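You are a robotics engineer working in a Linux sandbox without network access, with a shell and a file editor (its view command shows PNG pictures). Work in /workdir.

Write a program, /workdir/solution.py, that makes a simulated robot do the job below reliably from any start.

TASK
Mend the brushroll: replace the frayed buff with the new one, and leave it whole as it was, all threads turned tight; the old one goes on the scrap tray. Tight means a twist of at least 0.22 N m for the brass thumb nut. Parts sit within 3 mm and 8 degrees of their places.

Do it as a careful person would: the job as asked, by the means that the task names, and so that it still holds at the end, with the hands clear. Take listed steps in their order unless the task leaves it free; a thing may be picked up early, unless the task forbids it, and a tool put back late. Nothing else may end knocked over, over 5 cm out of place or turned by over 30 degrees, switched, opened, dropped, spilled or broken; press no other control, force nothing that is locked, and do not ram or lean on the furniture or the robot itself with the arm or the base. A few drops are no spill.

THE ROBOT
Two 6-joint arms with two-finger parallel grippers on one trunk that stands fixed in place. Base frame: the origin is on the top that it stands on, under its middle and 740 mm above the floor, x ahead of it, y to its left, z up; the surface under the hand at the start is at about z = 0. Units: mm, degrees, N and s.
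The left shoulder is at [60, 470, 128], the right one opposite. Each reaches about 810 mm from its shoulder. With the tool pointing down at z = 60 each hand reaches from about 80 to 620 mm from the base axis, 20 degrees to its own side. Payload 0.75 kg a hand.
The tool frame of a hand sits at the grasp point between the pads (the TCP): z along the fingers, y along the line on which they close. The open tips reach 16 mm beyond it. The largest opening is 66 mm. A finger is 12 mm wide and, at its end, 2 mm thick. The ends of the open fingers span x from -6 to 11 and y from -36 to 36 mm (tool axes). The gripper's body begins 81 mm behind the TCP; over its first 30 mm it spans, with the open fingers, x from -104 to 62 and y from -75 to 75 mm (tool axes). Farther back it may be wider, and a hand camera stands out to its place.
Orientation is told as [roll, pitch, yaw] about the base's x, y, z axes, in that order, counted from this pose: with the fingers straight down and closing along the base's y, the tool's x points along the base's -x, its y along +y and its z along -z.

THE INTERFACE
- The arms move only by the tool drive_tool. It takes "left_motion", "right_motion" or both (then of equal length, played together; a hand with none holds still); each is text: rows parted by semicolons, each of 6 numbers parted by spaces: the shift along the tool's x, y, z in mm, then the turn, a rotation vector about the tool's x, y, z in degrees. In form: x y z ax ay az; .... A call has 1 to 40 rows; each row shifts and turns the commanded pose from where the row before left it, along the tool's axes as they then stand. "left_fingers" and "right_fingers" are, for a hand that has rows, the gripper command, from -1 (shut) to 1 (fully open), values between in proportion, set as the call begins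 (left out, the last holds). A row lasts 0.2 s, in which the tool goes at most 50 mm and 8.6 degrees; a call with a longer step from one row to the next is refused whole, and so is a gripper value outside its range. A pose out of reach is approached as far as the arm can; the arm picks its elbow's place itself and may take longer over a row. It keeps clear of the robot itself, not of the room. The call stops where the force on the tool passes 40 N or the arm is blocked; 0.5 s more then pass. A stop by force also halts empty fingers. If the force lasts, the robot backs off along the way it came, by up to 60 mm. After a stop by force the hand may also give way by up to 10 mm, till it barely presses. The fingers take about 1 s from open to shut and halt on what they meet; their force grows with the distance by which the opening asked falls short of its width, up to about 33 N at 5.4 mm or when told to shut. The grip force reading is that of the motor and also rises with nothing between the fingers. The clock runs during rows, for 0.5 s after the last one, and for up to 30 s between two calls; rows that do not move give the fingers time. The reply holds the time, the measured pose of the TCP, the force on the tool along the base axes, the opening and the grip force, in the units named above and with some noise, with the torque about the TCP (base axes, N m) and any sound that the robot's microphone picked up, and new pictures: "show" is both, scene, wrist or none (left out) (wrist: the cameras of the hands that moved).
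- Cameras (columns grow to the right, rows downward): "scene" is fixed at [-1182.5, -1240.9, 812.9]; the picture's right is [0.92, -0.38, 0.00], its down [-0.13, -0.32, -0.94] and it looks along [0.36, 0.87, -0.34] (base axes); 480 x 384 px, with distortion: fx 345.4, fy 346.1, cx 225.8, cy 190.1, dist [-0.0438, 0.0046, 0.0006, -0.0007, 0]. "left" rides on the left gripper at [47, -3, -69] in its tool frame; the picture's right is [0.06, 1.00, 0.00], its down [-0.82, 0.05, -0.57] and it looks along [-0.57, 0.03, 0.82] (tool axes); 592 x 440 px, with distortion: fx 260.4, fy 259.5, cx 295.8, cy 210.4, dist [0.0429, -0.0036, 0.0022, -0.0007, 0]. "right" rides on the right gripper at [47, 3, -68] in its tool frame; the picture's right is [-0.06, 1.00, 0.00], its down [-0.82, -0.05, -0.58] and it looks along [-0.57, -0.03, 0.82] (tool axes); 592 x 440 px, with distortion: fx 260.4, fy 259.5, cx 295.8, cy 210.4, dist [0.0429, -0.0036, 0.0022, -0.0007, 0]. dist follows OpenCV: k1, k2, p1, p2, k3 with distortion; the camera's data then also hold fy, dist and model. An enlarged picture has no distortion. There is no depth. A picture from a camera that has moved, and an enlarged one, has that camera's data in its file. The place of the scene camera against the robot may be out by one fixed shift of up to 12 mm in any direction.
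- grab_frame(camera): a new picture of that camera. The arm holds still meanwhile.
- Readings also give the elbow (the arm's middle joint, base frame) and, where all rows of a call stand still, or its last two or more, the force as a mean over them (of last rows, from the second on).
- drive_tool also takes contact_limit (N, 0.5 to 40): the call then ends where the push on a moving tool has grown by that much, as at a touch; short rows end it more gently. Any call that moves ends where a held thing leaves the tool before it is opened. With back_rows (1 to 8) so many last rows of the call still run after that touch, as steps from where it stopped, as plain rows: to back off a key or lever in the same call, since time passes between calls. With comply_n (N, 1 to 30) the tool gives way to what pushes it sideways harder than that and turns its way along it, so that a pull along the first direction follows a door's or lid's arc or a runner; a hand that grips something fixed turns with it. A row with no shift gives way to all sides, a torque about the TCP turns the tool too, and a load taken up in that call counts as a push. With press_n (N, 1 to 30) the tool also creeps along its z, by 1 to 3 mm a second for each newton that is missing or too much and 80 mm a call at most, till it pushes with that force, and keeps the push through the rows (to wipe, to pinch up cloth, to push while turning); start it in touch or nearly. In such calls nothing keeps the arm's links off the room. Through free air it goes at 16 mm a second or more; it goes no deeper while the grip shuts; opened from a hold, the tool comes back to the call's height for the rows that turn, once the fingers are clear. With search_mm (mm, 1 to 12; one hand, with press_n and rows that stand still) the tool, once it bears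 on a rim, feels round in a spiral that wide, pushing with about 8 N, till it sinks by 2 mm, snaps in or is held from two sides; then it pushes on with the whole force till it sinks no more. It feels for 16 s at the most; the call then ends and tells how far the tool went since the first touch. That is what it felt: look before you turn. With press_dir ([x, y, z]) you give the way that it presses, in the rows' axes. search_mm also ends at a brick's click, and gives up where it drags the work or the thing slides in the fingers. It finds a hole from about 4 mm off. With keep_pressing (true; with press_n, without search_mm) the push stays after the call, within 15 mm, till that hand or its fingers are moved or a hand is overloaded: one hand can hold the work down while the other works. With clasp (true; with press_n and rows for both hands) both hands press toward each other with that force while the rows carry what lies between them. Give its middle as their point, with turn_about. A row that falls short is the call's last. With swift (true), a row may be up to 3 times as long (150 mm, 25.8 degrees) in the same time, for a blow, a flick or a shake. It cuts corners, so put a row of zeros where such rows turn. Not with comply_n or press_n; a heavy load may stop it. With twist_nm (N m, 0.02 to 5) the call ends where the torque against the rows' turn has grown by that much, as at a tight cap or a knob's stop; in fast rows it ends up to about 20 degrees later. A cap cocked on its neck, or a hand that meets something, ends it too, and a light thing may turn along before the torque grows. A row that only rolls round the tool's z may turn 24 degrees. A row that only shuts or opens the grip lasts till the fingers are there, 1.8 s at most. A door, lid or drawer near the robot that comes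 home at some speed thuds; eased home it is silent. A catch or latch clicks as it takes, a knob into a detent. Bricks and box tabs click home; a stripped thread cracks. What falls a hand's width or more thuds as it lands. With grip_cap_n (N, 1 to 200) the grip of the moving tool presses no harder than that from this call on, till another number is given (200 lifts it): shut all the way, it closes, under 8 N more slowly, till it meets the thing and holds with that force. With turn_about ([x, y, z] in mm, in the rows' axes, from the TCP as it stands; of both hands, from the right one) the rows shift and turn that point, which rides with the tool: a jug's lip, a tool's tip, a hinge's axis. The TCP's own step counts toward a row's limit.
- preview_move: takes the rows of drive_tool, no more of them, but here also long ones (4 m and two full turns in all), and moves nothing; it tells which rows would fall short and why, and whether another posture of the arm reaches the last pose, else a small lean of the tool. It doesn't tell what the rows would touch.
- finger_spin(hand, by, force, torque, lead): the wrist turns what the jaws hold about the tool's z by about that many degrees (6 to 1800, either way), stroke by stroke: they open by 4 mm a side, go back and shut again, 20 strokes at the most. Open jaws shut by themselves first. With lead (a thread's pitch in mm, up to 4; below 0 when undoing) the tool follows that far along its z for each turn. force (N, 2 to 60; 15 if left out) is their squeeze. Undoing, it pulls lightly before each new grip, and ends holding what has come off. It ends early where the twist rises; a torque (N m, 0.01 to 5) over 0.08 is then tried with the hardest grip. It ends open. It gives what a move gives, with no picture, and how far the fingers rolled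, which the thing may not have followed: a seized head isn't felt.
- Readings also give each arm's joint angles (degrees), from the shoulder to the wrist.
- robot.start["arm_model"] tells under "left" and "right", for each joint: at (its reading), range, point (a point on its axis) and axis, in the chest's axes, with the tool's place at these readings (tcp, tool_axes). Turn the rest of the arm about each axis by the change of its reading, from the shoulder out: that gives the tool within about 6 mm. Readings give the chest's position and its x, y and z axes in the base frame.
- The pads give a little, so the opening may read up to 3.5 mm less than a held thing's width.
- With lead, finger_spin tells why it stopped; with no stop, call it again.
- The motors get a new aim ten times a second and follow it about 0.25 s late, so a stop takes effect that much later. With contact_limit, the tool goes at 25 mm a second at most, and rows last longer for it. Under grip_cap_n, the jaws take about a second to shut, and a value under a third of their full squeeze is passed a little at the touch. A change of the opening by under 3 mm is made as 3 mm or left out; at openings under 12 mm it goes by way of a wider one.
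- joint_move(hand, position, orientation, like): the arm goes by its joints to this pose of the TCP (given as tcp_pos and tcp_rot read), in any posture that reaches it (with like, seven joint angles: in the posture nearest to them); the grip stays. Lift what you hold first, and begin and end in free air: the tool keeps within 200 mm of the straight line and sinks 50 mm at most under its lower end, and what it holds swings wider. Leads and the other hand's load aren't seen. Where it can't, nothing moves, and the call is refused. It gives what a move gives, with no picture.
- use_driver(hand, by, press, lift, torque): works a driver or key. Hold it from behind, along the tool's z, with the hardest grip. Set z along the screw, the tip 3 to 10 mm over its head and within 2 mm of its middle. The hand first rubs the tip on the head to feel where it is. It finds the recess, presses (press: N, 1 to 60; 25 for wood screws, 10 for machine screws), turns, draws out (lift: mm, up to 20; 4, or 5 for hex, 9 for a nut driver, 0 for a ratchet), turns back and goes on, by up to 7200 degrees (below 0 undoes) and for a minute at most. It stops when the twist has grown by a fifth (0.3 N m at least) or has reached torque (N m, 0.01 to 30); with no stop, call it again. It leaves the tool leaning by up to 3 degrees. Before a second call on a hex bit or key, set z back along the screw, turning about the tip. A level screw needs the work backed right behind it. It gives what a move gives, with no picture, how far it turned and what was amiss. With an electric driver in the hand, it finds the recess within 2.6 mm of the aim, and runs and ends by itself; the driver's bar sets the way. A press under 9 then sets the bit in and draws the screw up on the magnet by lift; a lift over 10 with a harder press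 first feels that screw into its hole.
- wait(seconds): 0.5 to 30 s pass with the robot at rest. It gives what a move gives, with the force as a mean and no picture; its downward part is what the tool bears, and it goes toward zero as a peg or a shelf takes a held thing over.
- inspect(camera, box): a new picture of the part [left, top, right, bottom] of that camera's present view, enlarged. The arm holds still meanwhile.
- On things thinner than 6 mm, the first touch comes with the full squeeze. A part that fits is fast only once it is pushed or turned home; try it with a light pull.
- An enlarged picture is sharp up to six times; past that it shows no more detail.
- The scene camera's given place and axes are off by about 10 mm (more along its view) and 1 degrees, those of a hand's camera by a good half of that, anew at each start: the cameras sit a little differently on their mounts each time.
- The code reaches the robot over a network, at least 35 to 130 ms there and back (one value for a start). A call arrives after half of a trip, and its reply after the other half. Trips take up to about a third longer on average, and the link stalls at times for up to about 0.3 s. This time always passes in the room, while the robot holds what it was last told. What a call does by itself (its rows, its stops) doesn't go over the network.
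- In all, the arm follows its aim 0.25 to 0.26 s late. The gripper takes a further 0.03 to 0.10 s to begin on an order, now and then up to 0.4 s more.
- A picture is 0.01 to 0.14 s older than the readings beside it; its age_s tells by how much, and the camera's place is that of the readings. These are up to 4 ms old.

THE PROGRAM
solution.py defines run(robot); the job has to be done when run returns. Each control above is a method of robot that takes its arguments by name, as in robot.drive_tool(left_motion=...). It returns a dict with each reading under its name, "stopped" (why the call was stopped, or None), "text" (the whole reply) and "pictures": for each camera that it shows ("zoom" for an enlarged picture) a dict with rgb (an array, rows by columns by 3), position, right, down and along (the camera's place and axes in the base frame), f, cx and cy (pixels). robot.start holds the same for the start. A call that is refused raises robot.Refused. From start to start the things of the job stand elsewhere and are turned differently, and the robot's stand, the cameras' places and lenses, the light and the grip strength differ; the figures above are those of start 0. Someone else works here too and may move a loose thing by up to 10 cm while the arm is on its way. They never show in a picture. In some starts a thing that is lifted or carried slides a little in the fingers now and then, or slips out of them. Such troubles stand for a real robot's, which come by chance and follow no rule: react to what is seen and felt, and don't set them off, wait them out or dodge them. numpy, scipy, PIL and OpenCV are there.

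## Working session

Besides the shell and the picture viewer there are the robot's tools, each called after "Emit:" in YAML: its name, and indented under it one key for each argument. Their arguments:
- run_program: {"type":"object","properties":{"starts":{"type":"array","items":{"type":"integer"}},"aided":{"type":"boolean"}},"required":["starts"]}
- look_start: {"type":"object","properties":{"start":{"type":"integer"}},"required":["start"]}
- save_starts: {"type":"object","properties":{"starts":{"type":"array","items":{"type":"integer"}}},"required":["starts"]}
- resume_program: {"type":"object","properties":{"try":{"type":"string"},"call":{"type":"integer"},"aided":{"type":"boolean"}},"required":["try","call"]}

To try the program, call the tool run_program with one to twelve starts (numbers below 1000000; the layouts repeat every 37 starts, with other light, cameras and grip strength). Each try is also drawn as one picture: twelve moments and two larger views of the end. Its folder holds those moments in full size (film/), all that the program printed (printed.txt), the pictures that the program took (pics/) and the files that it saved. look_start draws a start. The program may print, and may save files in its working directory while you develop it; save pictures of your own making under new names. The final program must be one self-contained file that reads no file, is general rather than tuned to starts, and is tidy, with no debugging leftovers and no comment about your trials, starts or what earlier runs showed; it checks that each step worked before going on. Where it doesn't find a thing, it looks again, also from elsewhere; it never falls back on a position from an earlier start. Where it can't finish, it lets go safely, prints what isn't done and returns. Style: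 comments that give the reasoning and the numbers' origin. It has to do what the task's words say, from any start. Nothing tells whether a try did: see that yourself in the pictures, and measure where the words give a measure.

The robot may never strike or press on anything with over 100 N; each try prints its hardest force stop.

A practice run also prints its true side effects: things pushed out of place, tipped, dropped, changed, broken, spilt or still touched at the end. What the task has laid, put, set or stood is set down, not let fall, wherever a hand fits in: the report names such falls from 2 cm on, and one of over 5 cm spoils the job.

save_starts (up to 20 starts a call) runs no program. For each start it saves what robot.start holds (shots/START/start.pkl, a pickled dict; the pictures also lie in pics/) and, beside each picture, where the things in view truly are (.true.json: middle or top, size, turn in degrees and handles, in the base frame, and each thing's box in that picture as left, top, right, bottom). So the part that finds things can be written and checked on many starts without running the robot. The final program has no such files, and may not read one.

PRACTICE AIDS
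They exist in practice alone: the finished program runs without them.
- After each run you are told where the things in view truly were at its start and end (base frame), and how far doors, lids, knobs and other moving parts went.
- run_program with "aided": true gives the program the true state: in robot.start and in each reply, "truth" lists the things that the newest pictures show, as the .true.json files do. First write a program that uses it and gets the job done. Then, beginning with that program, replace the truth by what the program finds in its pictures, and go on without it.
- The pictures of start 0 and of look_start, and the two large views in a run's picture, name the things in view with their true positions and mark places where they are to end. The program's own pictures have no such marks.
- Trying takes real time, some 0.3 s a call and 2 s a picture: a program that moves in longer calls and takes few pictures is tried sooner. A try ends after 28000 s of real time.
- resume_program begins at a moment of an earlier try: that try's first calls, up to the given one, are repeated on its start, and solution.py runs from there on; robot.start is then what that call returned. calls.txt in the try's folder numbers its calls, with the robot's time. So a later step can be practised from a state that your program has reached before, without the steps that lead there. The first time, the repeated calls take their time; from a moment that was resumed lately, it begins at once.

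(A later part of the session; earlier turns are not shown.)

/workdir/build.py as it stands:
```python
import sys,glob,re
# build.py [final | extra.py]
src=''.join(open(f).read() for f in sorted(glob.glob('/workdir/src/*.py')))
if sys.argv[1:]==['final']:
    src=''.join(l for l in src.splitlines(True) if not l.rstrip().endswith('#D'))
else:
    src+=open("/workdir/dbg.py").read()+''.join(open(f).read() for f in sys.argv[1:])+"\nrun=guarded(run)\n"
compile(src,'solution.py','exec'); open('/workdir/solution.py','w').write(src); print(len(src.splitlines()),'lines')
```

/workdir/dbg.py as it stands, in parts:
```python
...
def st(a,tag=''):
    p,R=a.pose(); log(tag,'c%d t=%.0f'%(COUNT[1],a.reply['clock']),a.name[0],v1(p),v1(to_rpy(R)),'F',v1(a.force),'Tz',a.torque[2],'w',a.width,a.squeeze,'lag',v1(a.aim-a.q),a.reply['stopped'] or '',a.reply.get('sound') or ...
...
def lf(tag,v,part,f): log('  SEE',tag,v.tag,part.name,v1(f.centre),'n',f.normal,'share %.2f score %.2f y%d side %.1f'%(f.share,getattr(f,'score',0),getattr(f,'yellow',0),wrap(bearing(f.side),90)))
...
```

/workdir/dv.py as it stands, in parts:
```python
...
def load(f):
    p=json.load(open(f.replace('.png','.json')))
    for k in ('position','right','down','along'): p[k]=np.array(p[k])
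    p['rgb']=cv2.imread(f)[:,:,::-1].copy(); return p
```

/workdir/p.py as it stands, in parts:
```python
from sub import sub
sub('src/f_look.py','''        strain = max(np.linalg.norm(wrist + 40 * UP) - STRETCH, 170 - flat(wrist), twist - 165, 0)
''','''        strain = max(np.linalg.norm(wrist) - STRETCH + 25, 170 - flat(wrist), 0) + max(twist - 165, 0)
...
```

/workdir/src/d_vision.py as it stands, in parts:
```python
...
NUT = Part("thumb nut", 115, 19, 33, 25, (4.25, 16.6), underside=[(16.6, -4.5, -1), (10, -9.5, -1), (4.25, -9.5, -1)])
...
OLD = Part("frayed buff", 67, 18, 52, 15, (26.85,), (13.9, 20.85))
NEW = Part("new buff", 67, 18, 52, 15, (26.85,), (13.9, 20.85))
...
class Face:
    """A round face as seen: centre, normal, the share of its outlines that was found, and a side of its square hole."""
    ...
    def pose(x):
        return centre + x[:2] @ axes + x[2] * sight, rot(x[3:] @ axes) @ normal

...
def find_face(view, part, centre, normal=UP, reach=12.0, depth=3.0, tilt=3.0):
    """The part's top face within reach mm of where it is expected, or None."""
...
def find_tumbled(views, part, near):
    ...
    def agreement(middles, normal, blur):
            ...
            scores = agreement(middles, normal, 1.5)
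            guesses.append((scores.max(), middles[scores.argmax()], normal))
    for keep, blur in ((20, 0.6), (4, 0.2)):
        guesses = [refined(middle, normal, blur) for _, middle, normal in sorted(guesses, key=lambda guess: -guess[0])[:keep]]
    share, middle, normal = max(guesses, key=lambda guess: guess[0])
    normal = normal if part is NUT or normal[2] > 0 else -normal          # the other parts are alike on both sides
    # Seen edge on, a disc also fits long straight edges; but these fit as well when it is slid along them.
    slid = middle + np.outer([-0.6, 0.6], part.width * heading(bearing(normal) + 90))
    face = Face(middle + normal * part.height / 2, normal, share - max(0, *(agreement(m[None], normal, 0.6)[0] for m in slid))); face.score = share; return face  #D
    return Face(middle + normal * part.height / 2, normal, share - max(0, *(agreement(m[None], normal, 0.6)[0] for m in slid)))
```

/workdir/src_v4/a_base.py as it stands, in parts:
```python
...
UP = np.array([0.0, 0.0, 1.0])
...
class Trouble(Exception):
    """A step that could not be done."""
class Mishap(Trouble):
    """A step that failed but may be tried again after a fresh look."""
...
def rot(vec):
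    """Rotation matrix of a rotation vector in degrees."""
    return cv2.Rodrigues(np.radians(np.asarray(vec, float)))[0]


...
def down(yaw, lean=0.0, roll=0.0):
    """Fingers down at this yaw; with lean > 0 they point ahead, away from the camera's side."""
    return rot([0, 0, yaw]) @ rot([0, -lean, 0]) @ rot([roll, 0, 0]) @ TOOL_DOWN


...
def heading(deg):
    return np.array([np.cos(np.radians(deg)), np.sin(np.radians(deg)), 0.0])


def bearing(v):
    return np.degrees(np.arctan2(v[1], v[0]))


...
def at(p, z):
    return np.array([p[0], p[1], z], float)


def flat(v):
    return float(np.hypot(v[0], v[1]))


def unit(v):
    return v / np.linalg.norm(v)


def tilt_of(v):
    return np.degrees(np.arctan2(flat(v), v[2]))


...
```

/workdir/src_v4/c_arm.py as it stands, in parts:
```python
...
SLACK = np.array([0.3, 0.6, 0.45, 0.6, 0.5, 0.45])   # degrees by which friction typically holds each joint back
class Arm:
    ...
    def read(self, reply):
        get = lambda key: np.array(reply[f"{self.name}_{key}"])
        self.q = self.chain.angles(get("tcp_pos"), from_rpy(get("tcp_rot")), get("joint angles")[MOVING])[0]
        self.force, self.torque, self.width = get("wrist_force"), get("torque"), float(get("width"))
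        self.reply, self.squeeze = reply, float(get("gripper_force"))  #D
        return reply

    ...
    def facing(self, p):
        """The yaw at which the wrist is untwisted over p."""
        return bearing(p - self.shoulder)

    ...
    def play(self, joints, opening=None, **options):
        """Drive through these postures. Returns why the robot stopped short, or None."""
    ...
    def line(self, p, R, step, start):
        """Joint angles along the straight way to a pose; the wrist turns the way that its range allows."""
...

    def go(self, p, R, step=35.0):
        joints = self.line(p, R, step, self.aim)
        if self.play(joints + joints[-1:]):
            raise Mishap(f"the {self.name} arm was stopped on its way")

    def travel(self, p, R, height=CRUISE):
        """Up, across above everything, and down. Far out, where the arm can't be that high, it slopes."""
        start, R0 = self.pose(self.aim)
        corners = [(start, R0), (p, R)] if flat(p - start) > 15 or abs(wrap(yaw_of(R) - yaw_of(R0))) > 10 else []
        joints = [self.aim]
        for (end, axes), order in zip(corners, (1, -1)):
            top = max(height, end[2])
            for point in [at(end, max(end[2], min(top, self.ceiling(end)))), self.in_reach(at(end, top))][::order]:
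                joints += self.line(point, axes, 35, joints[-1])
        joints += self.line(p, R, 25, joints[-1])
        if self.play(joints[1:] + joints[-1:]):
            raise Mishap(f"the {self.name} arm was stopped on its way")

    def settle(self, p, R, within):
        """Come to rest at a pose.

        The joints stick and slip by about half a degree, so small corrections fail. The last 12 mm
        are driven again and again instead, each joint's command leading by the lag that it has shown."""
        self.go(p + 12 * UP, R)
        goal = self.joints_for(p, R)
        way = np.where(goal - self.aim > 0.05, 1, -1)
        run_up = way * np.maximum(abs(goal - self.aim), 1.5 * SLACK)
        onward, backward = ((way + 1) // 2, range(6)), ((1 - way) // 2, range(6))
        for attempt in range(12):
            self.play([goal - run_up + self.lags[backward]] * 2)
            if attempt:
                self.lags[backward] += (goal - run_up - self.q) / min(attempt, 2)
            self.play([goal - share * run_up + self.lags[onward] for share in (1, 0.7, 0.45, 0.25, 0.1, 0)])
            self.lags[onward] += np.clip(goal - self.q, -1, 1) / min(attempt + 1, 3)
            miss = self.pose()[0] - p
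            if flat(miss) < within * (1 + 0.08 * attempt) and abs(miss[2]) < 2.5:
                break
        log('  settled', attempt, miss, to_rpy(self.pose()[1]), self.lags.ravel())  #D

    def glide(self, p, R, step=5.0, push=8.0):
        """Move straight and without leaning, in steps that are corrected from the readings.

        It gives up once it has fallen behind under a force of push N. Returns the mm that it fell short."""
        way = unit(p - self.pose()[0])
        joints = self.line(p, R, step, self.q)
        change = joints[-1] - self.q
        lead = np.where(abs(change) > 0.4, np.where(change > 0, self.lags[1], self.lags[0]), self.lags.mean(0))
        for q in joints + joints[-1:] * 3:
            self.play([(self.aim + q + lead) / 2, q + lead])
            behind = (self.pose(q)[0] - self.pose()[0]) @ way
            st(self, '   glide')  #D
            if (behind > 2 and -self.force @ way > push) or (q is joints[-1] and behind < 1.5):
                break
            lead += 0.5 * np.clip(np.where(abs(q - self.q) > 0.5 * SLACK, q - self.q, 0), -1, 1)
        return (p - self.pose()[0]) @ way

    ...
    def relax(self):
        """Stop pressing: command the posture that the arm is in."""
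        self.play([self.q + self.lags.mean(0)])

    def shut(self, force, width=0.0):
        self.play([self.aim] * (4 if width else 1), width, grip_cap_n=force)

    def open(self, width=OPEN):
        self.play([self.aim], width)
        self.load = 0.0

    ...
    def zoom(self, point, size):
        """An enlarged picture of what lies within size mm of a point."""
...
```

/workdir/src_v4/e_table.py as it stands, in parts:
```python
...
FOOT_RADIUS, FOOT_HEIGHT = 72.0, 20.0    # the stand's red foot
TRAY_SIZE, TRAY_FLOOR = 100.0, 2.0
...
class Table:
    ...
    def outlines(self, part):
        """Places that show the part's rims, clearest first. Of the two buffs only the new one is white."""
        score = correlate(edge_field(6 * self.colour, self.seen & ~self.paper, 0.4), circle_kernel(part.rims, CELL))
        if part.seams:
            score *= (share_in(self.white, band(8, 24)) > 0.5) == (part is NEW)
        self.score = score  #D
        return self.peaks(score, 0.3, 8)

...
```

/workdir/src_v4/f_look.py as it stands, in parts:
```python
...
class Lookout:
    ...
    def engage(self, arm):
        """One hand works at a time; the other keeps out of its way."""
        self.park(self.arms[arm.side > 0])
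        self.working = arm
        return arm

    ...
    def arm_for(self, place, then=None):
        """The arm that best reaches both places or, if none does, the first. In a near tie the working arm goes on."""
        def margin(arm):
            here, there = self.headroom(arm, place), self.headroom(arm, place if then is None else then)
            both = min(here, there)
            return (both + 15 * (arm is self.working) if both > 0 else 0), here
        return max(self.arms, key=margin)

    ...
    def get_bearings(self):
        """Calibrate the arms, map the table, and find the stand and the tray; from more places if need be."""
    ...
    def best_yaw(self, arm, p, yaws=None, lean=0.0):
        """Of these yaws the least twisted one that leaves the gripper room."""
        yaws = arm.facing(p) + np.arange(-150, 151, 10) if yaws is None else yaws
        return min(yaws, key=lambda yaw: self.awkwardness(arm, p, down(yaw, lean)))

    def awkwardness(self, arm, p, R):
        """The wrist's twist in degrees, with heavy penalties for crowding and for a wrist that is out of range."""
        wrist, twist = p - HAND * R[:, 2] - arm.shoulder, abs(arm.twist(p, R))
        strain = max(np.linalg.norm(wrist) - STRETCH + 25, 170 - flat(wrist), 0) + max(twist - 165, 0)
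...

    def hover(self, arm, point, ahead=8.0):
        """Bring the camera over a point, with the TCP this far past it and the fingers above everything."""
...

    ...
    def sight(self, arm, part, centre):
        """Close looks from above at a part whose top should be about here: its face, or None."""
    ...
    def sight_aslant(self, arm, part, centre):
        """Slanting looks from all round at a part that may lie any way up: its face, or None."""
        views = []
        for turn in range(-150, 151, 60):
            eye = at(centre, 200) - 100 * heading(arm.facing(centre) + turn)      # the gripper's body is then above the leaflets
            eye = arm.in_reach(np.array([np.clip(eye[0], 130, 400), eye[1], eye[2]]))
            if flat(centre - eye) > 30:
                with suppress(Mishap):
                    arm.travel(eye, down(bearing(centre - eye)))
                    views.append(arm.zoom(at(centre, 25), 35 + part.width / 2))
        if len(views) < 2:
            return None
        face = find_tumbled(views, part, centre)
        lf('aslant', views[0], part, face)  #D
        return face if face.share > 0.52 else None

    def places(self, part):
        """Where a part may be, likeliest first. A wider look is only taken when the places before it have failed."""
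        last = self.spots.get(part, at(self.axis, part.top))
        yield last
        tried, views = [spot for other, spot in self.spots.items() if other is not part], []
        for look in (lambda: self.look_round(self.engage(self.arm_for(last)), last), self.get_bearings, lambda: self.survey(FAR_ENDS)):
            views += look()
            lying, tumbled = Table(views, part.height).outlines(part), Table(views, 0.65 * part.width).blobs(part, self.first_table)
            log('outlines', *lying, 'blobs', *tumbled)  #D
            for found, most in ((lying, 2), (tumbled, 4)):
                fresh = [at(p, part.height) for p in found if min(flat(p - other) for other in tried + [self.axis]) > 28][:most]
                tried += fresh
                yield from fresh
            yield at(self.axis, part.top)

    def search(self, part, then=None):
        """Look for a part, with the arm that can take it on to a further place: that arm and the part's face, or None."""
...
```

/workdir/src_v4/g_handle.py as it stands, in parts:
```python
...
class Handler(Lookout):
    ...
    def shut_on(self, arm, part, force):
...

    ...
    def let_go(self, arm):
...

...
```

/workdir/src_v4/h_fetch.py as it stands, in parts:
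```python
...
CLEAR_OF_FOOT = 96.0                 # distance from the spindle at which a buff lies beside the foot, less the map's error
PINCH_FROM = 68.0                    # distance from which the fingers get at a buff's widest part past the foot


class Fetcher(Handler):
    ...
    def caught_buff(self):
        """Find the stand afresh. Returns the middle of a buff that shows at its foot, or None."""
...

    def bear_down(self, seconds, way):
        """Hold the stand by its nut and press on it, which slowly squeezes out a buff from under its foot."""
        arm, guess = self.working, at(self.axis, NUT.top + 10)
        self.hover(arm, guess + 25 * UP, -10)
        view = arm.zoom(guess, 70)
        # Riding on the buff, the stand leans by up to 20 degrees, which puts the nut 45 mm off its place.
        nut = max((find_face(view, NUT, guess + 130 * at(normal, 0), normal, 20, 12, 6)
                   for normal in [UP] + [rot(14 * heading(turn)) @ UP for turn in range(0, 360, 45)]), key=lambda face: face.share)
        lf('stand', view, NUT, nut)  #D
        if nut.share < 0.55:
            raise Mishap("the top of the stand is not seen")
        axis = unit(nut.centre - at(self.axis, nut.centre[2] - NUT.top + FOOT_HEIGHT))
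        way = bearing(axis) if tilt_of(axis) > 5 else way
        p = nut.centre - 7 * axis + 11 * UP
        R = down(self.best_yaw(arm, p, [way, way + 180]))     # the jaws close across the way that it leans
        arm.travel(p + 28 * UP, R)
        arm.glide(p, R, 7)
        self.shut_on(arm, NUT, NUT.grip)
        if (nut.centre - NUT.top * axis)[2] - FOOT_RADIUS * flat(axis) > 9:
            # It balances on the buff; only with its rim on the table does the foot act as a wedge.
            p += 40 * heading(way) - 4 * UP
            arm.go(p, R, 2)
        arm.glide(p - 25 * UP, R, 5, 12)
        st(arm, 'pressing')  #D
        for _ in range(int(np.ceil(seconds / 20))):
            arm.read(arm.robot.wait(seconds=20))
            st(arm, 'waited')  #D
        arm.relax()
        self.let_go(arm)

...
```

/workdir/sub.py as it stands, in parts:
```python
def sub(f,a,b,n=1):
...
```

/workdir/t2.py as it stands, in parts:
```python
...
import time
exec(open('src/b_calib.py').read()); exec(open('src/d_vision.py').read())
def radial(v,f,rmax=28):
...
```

```bash
cd /workdir && python - <<'E'
from sub import sub
f='src/c_arm.py'
sub(f,'''    def go(self, p, R, step=35.0):
        joints = self.line(p, R, step, self.aim)
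        if self.play(joints + joints[-1:]):
            raise Mishap(f"the {self.name} arm was stopped on its way")
''','''    def follow(self, joints):
        """Drive through free air, where any stop is a mishap."""
        if self.play(joints):
            raise Mishap(f"the {self.name} arm was stopped on its way")

    def go(self, p, R, step=35.0):
        joints = self.line(p, R, step, self.aim)
        self.follow(joints + joints[-1:])
''')
sub(f,'''        if self.play(joints[1:] + joints[-1:]):
            raise Mishap(f"the {self.name} arm was stopped on its way")
''','''        self.follow(joints[1:] + joints[-1:])
''')
sub(f,'self.play([goal - run_up + self.lags[backward]] * 2)','self.follow([goal - run_up + self.lags[backward]] * 2)')
sub(f,'self.lags[backward] += (goal - run_up - self.q) / min(attempt, 2)','self.lags[backward] += np.clip(goal - run_up - self.q, -1, 1) / min(attempt, 2)')
sub(f,'self.play([goal - share * run_up','self.follow([goal - share * run_up')
sub(f,'''            miss = self.pose()[0] - p
            if flat''','''            miss = self.pose()[0] - p
            if miss[2] > 6 and self.force[2] > 12:
                self.lags = np.array([-SLACK, SLACK])
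                raise Mishap(f"the {self.name} hand has come down on something")
            if flat''')
sub(f,'''            self.play([(self.aim + q + lead) / 2, q + lead])
''','''            stopped = self.play([(self.aim + q + lead) / 2, q + lead])
''')
sub(f,'if (behind > 2 and -self.force @ way > push) or','if stopped or (behind > 2 and -self.force @ way > push) or')

f='src/d_vision.py'
s=open(f).read(); i=s.index('    face = Face(middle + normal * part.height / 2')
open(f,'w').write(s[:i]+'''    share -= 1.3 * max(0, *(agreement(other[None], normal, 0.6)[0] for other in slid))
    return Face(middle + normal * part.height / 2, normal, share)
''')

f='src/f_look.py'
sub(f,'''            eye = at(centre, 200) - 100 * heading(arm.facing(centre) + turn)      # the gripper's body is then above the leaflets''',
'''            eye = at(centre, 218) - 110 * heading(arm.facing(centre) + turn)      # the camera is then above the leaflets''')
sub(f,'''            for found, most in ((lying, 2), (tumbled, 4)):
                fresh = [at(p, part.height) for p in found if min(flat(p - other) for other in tried + [self.axis]) > 28][:most]
                tried += fresh
                yield from fresh
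            yield at(self.axis, part.top)
''','''            for found, most in ((lying, 2), (tumbled, 6)):
                fresh = [at(p, part.height) for p in found
                         if min(flat(p - other) for other in tried + [self.axis]) > 28 and (part is OLD or flat(p - self.tray) > 65)]
                tried += fresh[:most]
                yield from fresh[:most]
            yield at(self.axis, part.top)
        yield at(self.tray, TRAY_FLOOR + part.height)
''')

f='src/h_fetch.py'
s=open(f).read(); i=s.index('    def bear_down(')
s=s[:i]+'''    def find_top(self):
        """The nut's face on a stand that may lean, and the direction of its spindle."""
        guess = at(self.axis, NUT.top + 10)
        self.hover(self.working, guess + 25 * UP, -10)
        view = self.working.zoom(guess, 70)
        # Riding on the buff, the stand leans by up to 20 degrees, which puts the nut 45 mm off its place.
        nut = max((find_face(view, NUT, guess + 130 * at(normal, 0), normal, 20, 12, 6)
                   for normal in [UP] + [rot(14 * heading(turn)) @ UP for turn in range(0, 360, 45)]), key=lambda face: face.share)
        lf('stand', view, NUT, nut)  #D
        if nut.share < 0.55:
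            raise Mishap("the top of the stand is not seen")
        return nut, unit(nut.centre - at(self.axis, nut.centre[2] - NUT.top + FOOT_HEIGHT))

    def bear_down(self, nut, axis, seconds, way):
        """Hold the stand by its nut and press on it, which slowly squeezes out a buff from under its foot."""
        arm, p = self.working, nut.centre - 7 * axis + 11 * UP
        way = bearing(axis) if tilt_of(axis) > RIDING else way
        R = down(self.best_yaw(arm, p, [way, way + 180]))     # the jaws close across the way that it leans
        arm.travel(p + 28 * UP, R)
        arm.glide(p, R, 7)
        self.shut_on(arm, NUT, NUT.grip)
        with suppress(Mishap):
            if (nut.centre - NUT.top * axis)[2] - FOOT_RADIUS * flat(axis) > 9:
                # It balances on the buff; only with its rim on the table does the foot act as a wedge.
                p += 40 * heading(way) - 4 * UP
                arm.go(p, R, 2)
            arm.glide(p - 25 * UP, R, 5, 10)
            st(arm, 'pressing')  #D
            level = arm.pose()[0][2]
            for _ in range(int(np.ceil(seconds / 10))):
                arm.read(arm.robot.wait(seconds=10))
                st(arm, 'waited')  #D
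                if abs(arm.pose()[0][2] - level) > 5:         # the foot has ridden up on the buff, or come off it
                    break
        arm.relax()
        self.let_go(arm)

    def draw_out(self, middle):
        """Pinch the part of a buff that sticks out, leaning away from the brushroll, and pull it from under the foot."""
        out = unit(middle - self.axis)
        arm = self.engage(self.arm_for(middle + 100 * out))
        tips = at(self.axis + max(flat(middle - self.axis), FOOT_RADIUS + 4) * out, 7)
        R = min(down(bearing(-out), 30), down(bearing(out), -30), key=lambda R: self.awkwardness(arm, tips - 16 * R[:, 2], R))
        p = tips - R @ [2.5, 0, 16]
        arm.travel(p + 15 * out + 40 * UP, R)
        arm.settle(p + 8 * out + 20 * UP, R, 1.5)
        if arm.glide(p, R, 6) < 5:
            arm.shut(20)
            st(arm, 'pinched')  #D
            with suppress(Mishap):       # raised at its outer end, the buff lets the foot slide off it
                arm.go(p + 16 * UP + 45 * out, R, 0.7)
                arm.read(arm.robot.wait(seconds=8))
            st(arm, 'pulled')  #D
            arm.relax()
            arm.glide(at(arm.pose()[0], p[2]), R, 4, 5)
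            self.spots[NEW] = at(middle + arm.pose()[0] - p, NEW.height)
        arm.open()
        arm.go(arm.pose()[0] + 10 * out + 40 * UP, R, 10)

    def free_new_buff(self):
        """Find the new buff. If it shows under the stand, which is too heavy to lift, or shows nowhere, work it out from there."""
        last = np.inf
        for round_ in range(30):
            middle = self.caught_buff()
            distance = 0 if middle is None else flat(middle - self.axis)
            if distance > CLEAR_OF_FOOT:
                self.spots[NEW] = at(middle, NEW.height)
            if (distance > CLEAR_OF_FOOT or (middle is None and last > 60)) and self.search(NEW):
                return self.get_bearings()
            last = distance
            with suppress(Mishap):
                nut, axis = self.find_top()
                if tilt_of(axis) < RIDING:                    # a pinch would make the wedged buff throw the stand off
                    self.bear_down(nut, axis, 100, 135 * round_ if middle is None else bearing(self.axis - middle))
                elif distance < FOOT_RADIUS:                  # it creeps out by about a millimetre in 8 s
                    self.bear_down(nut, axis, min(8 * (FOOT_RADIUS + 4 - distance), 150), 0)
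                else:
                    self.draw_out(middle)
        raise Trouble("the new buff is neither on the table nor to be got from under the stand")

    def ready_new_buff(self):
        """Before anything is taken apart, make sure that the new buff can be had."""
        for place in self.table.outlines(NEW)[:2]:
            with suppress(Mishap):
                if flat(place - self.axis) > CLEAR_OF_FOOT and self.sight(self.engage(self.arm_for(place)), NEW, place):
                    self.spots[NEW] = place
                    return
        self.spots[NEW] = at(self.tray, NEW.height)
        self.free_new_buff()
'''
s=s.replace('''PINCH_FROM = 68.0                    # distance from which the fingers get at a buff's widest part past the foot
''','''RIDING = 5.0                         # the stand leans by 8 degrees or more on top of a buff, by 2 with one wedged in
''')
open(f,'w').write(s)
E
python - <<'E'
import json,glob,numpy as np
for s in range(37):
    seen={}
    for f in glob.glob(f'/workdir/shots/{s}/**/*.true.json',recursive=True):
        d=json.load(open(f))
        for t in (d if isinstance(d,list) else d.get('things',[])): seen[t['name']]=t
    S=seen['brushroll stand']['centre']; B=seen.get('buff',{}).get('centre'); T=seen.get('scrap tray',{}).get('centre')
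    print(s,[int(x) for x in S[:2]],B and [int(x) for x in B[:2]],B and round(float(np.hypot(S[0]-B[0],S[1]-B[1]))),end=' | ')
E
```

```text
0 [241, 79] [254, 142] 64 | 1 [234, -7] [295, 172] 189 | 2 [341, 73] [285, 77] 56 | 3 [171, -43] [218, 105] 155 | 4 [193, -90] [159, 35] 130 | 5 [155, 127] [248, 161] 99 | 6 [296, 63] [382, 188] 152 | 7 [298, -69] [360, 33] 119 | 8 [261, 62] [170, 107] 102 | 9 [215, 5] [221, 84] 79 | 10 [213, 170] [350, 143] 140 | 11 [249, 141] None None | 12 [220, 49] [152, 276] 237 | 13 [184, -38] [192, 118] 156 | 14 [199, -19] [330, 357] 398 | 15 [266, 76] [282, 196] 121 | 16 [210, -32] [221, 132] 164 | 17 [165, -13] [254, 62] 116 | 18 [312, -8] [232, 113] 145 | 19 [246, 60] [341, 218] 184 | 20 [194, -34] [202, 27] 62 | 21 [285, -109] [311, 24] 136 | 22 [251, 100] None None | 23 [244, 73] [238, 149] 76 | 24 [268, 149] [267, 219] 70 | 25 [188, -37] [226, 80] 123 | 26 [321, 9] None None | 27 [316, 57] [357, 116] 72 | 28 [236, -24] [194, 81] 113 | 29 [270, -20] [343, 752] 775 | 30 [226, 92] [236, 54] 39 | 31 [209, 78] None None | 32 [186, 164] None None | 33 [257, -94] [183, 65] 175 | 34 [247, -23] [253, 97] 120 | 35 [188, -56] [228, 22] 88 | 36 [231, -37] [385, 73] 189 | 
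```

```bash
cd /workdir && python build.py && python -m pyflakes solution.py
```

```text
1537 lines
python3.13: No module named pyflakes
```

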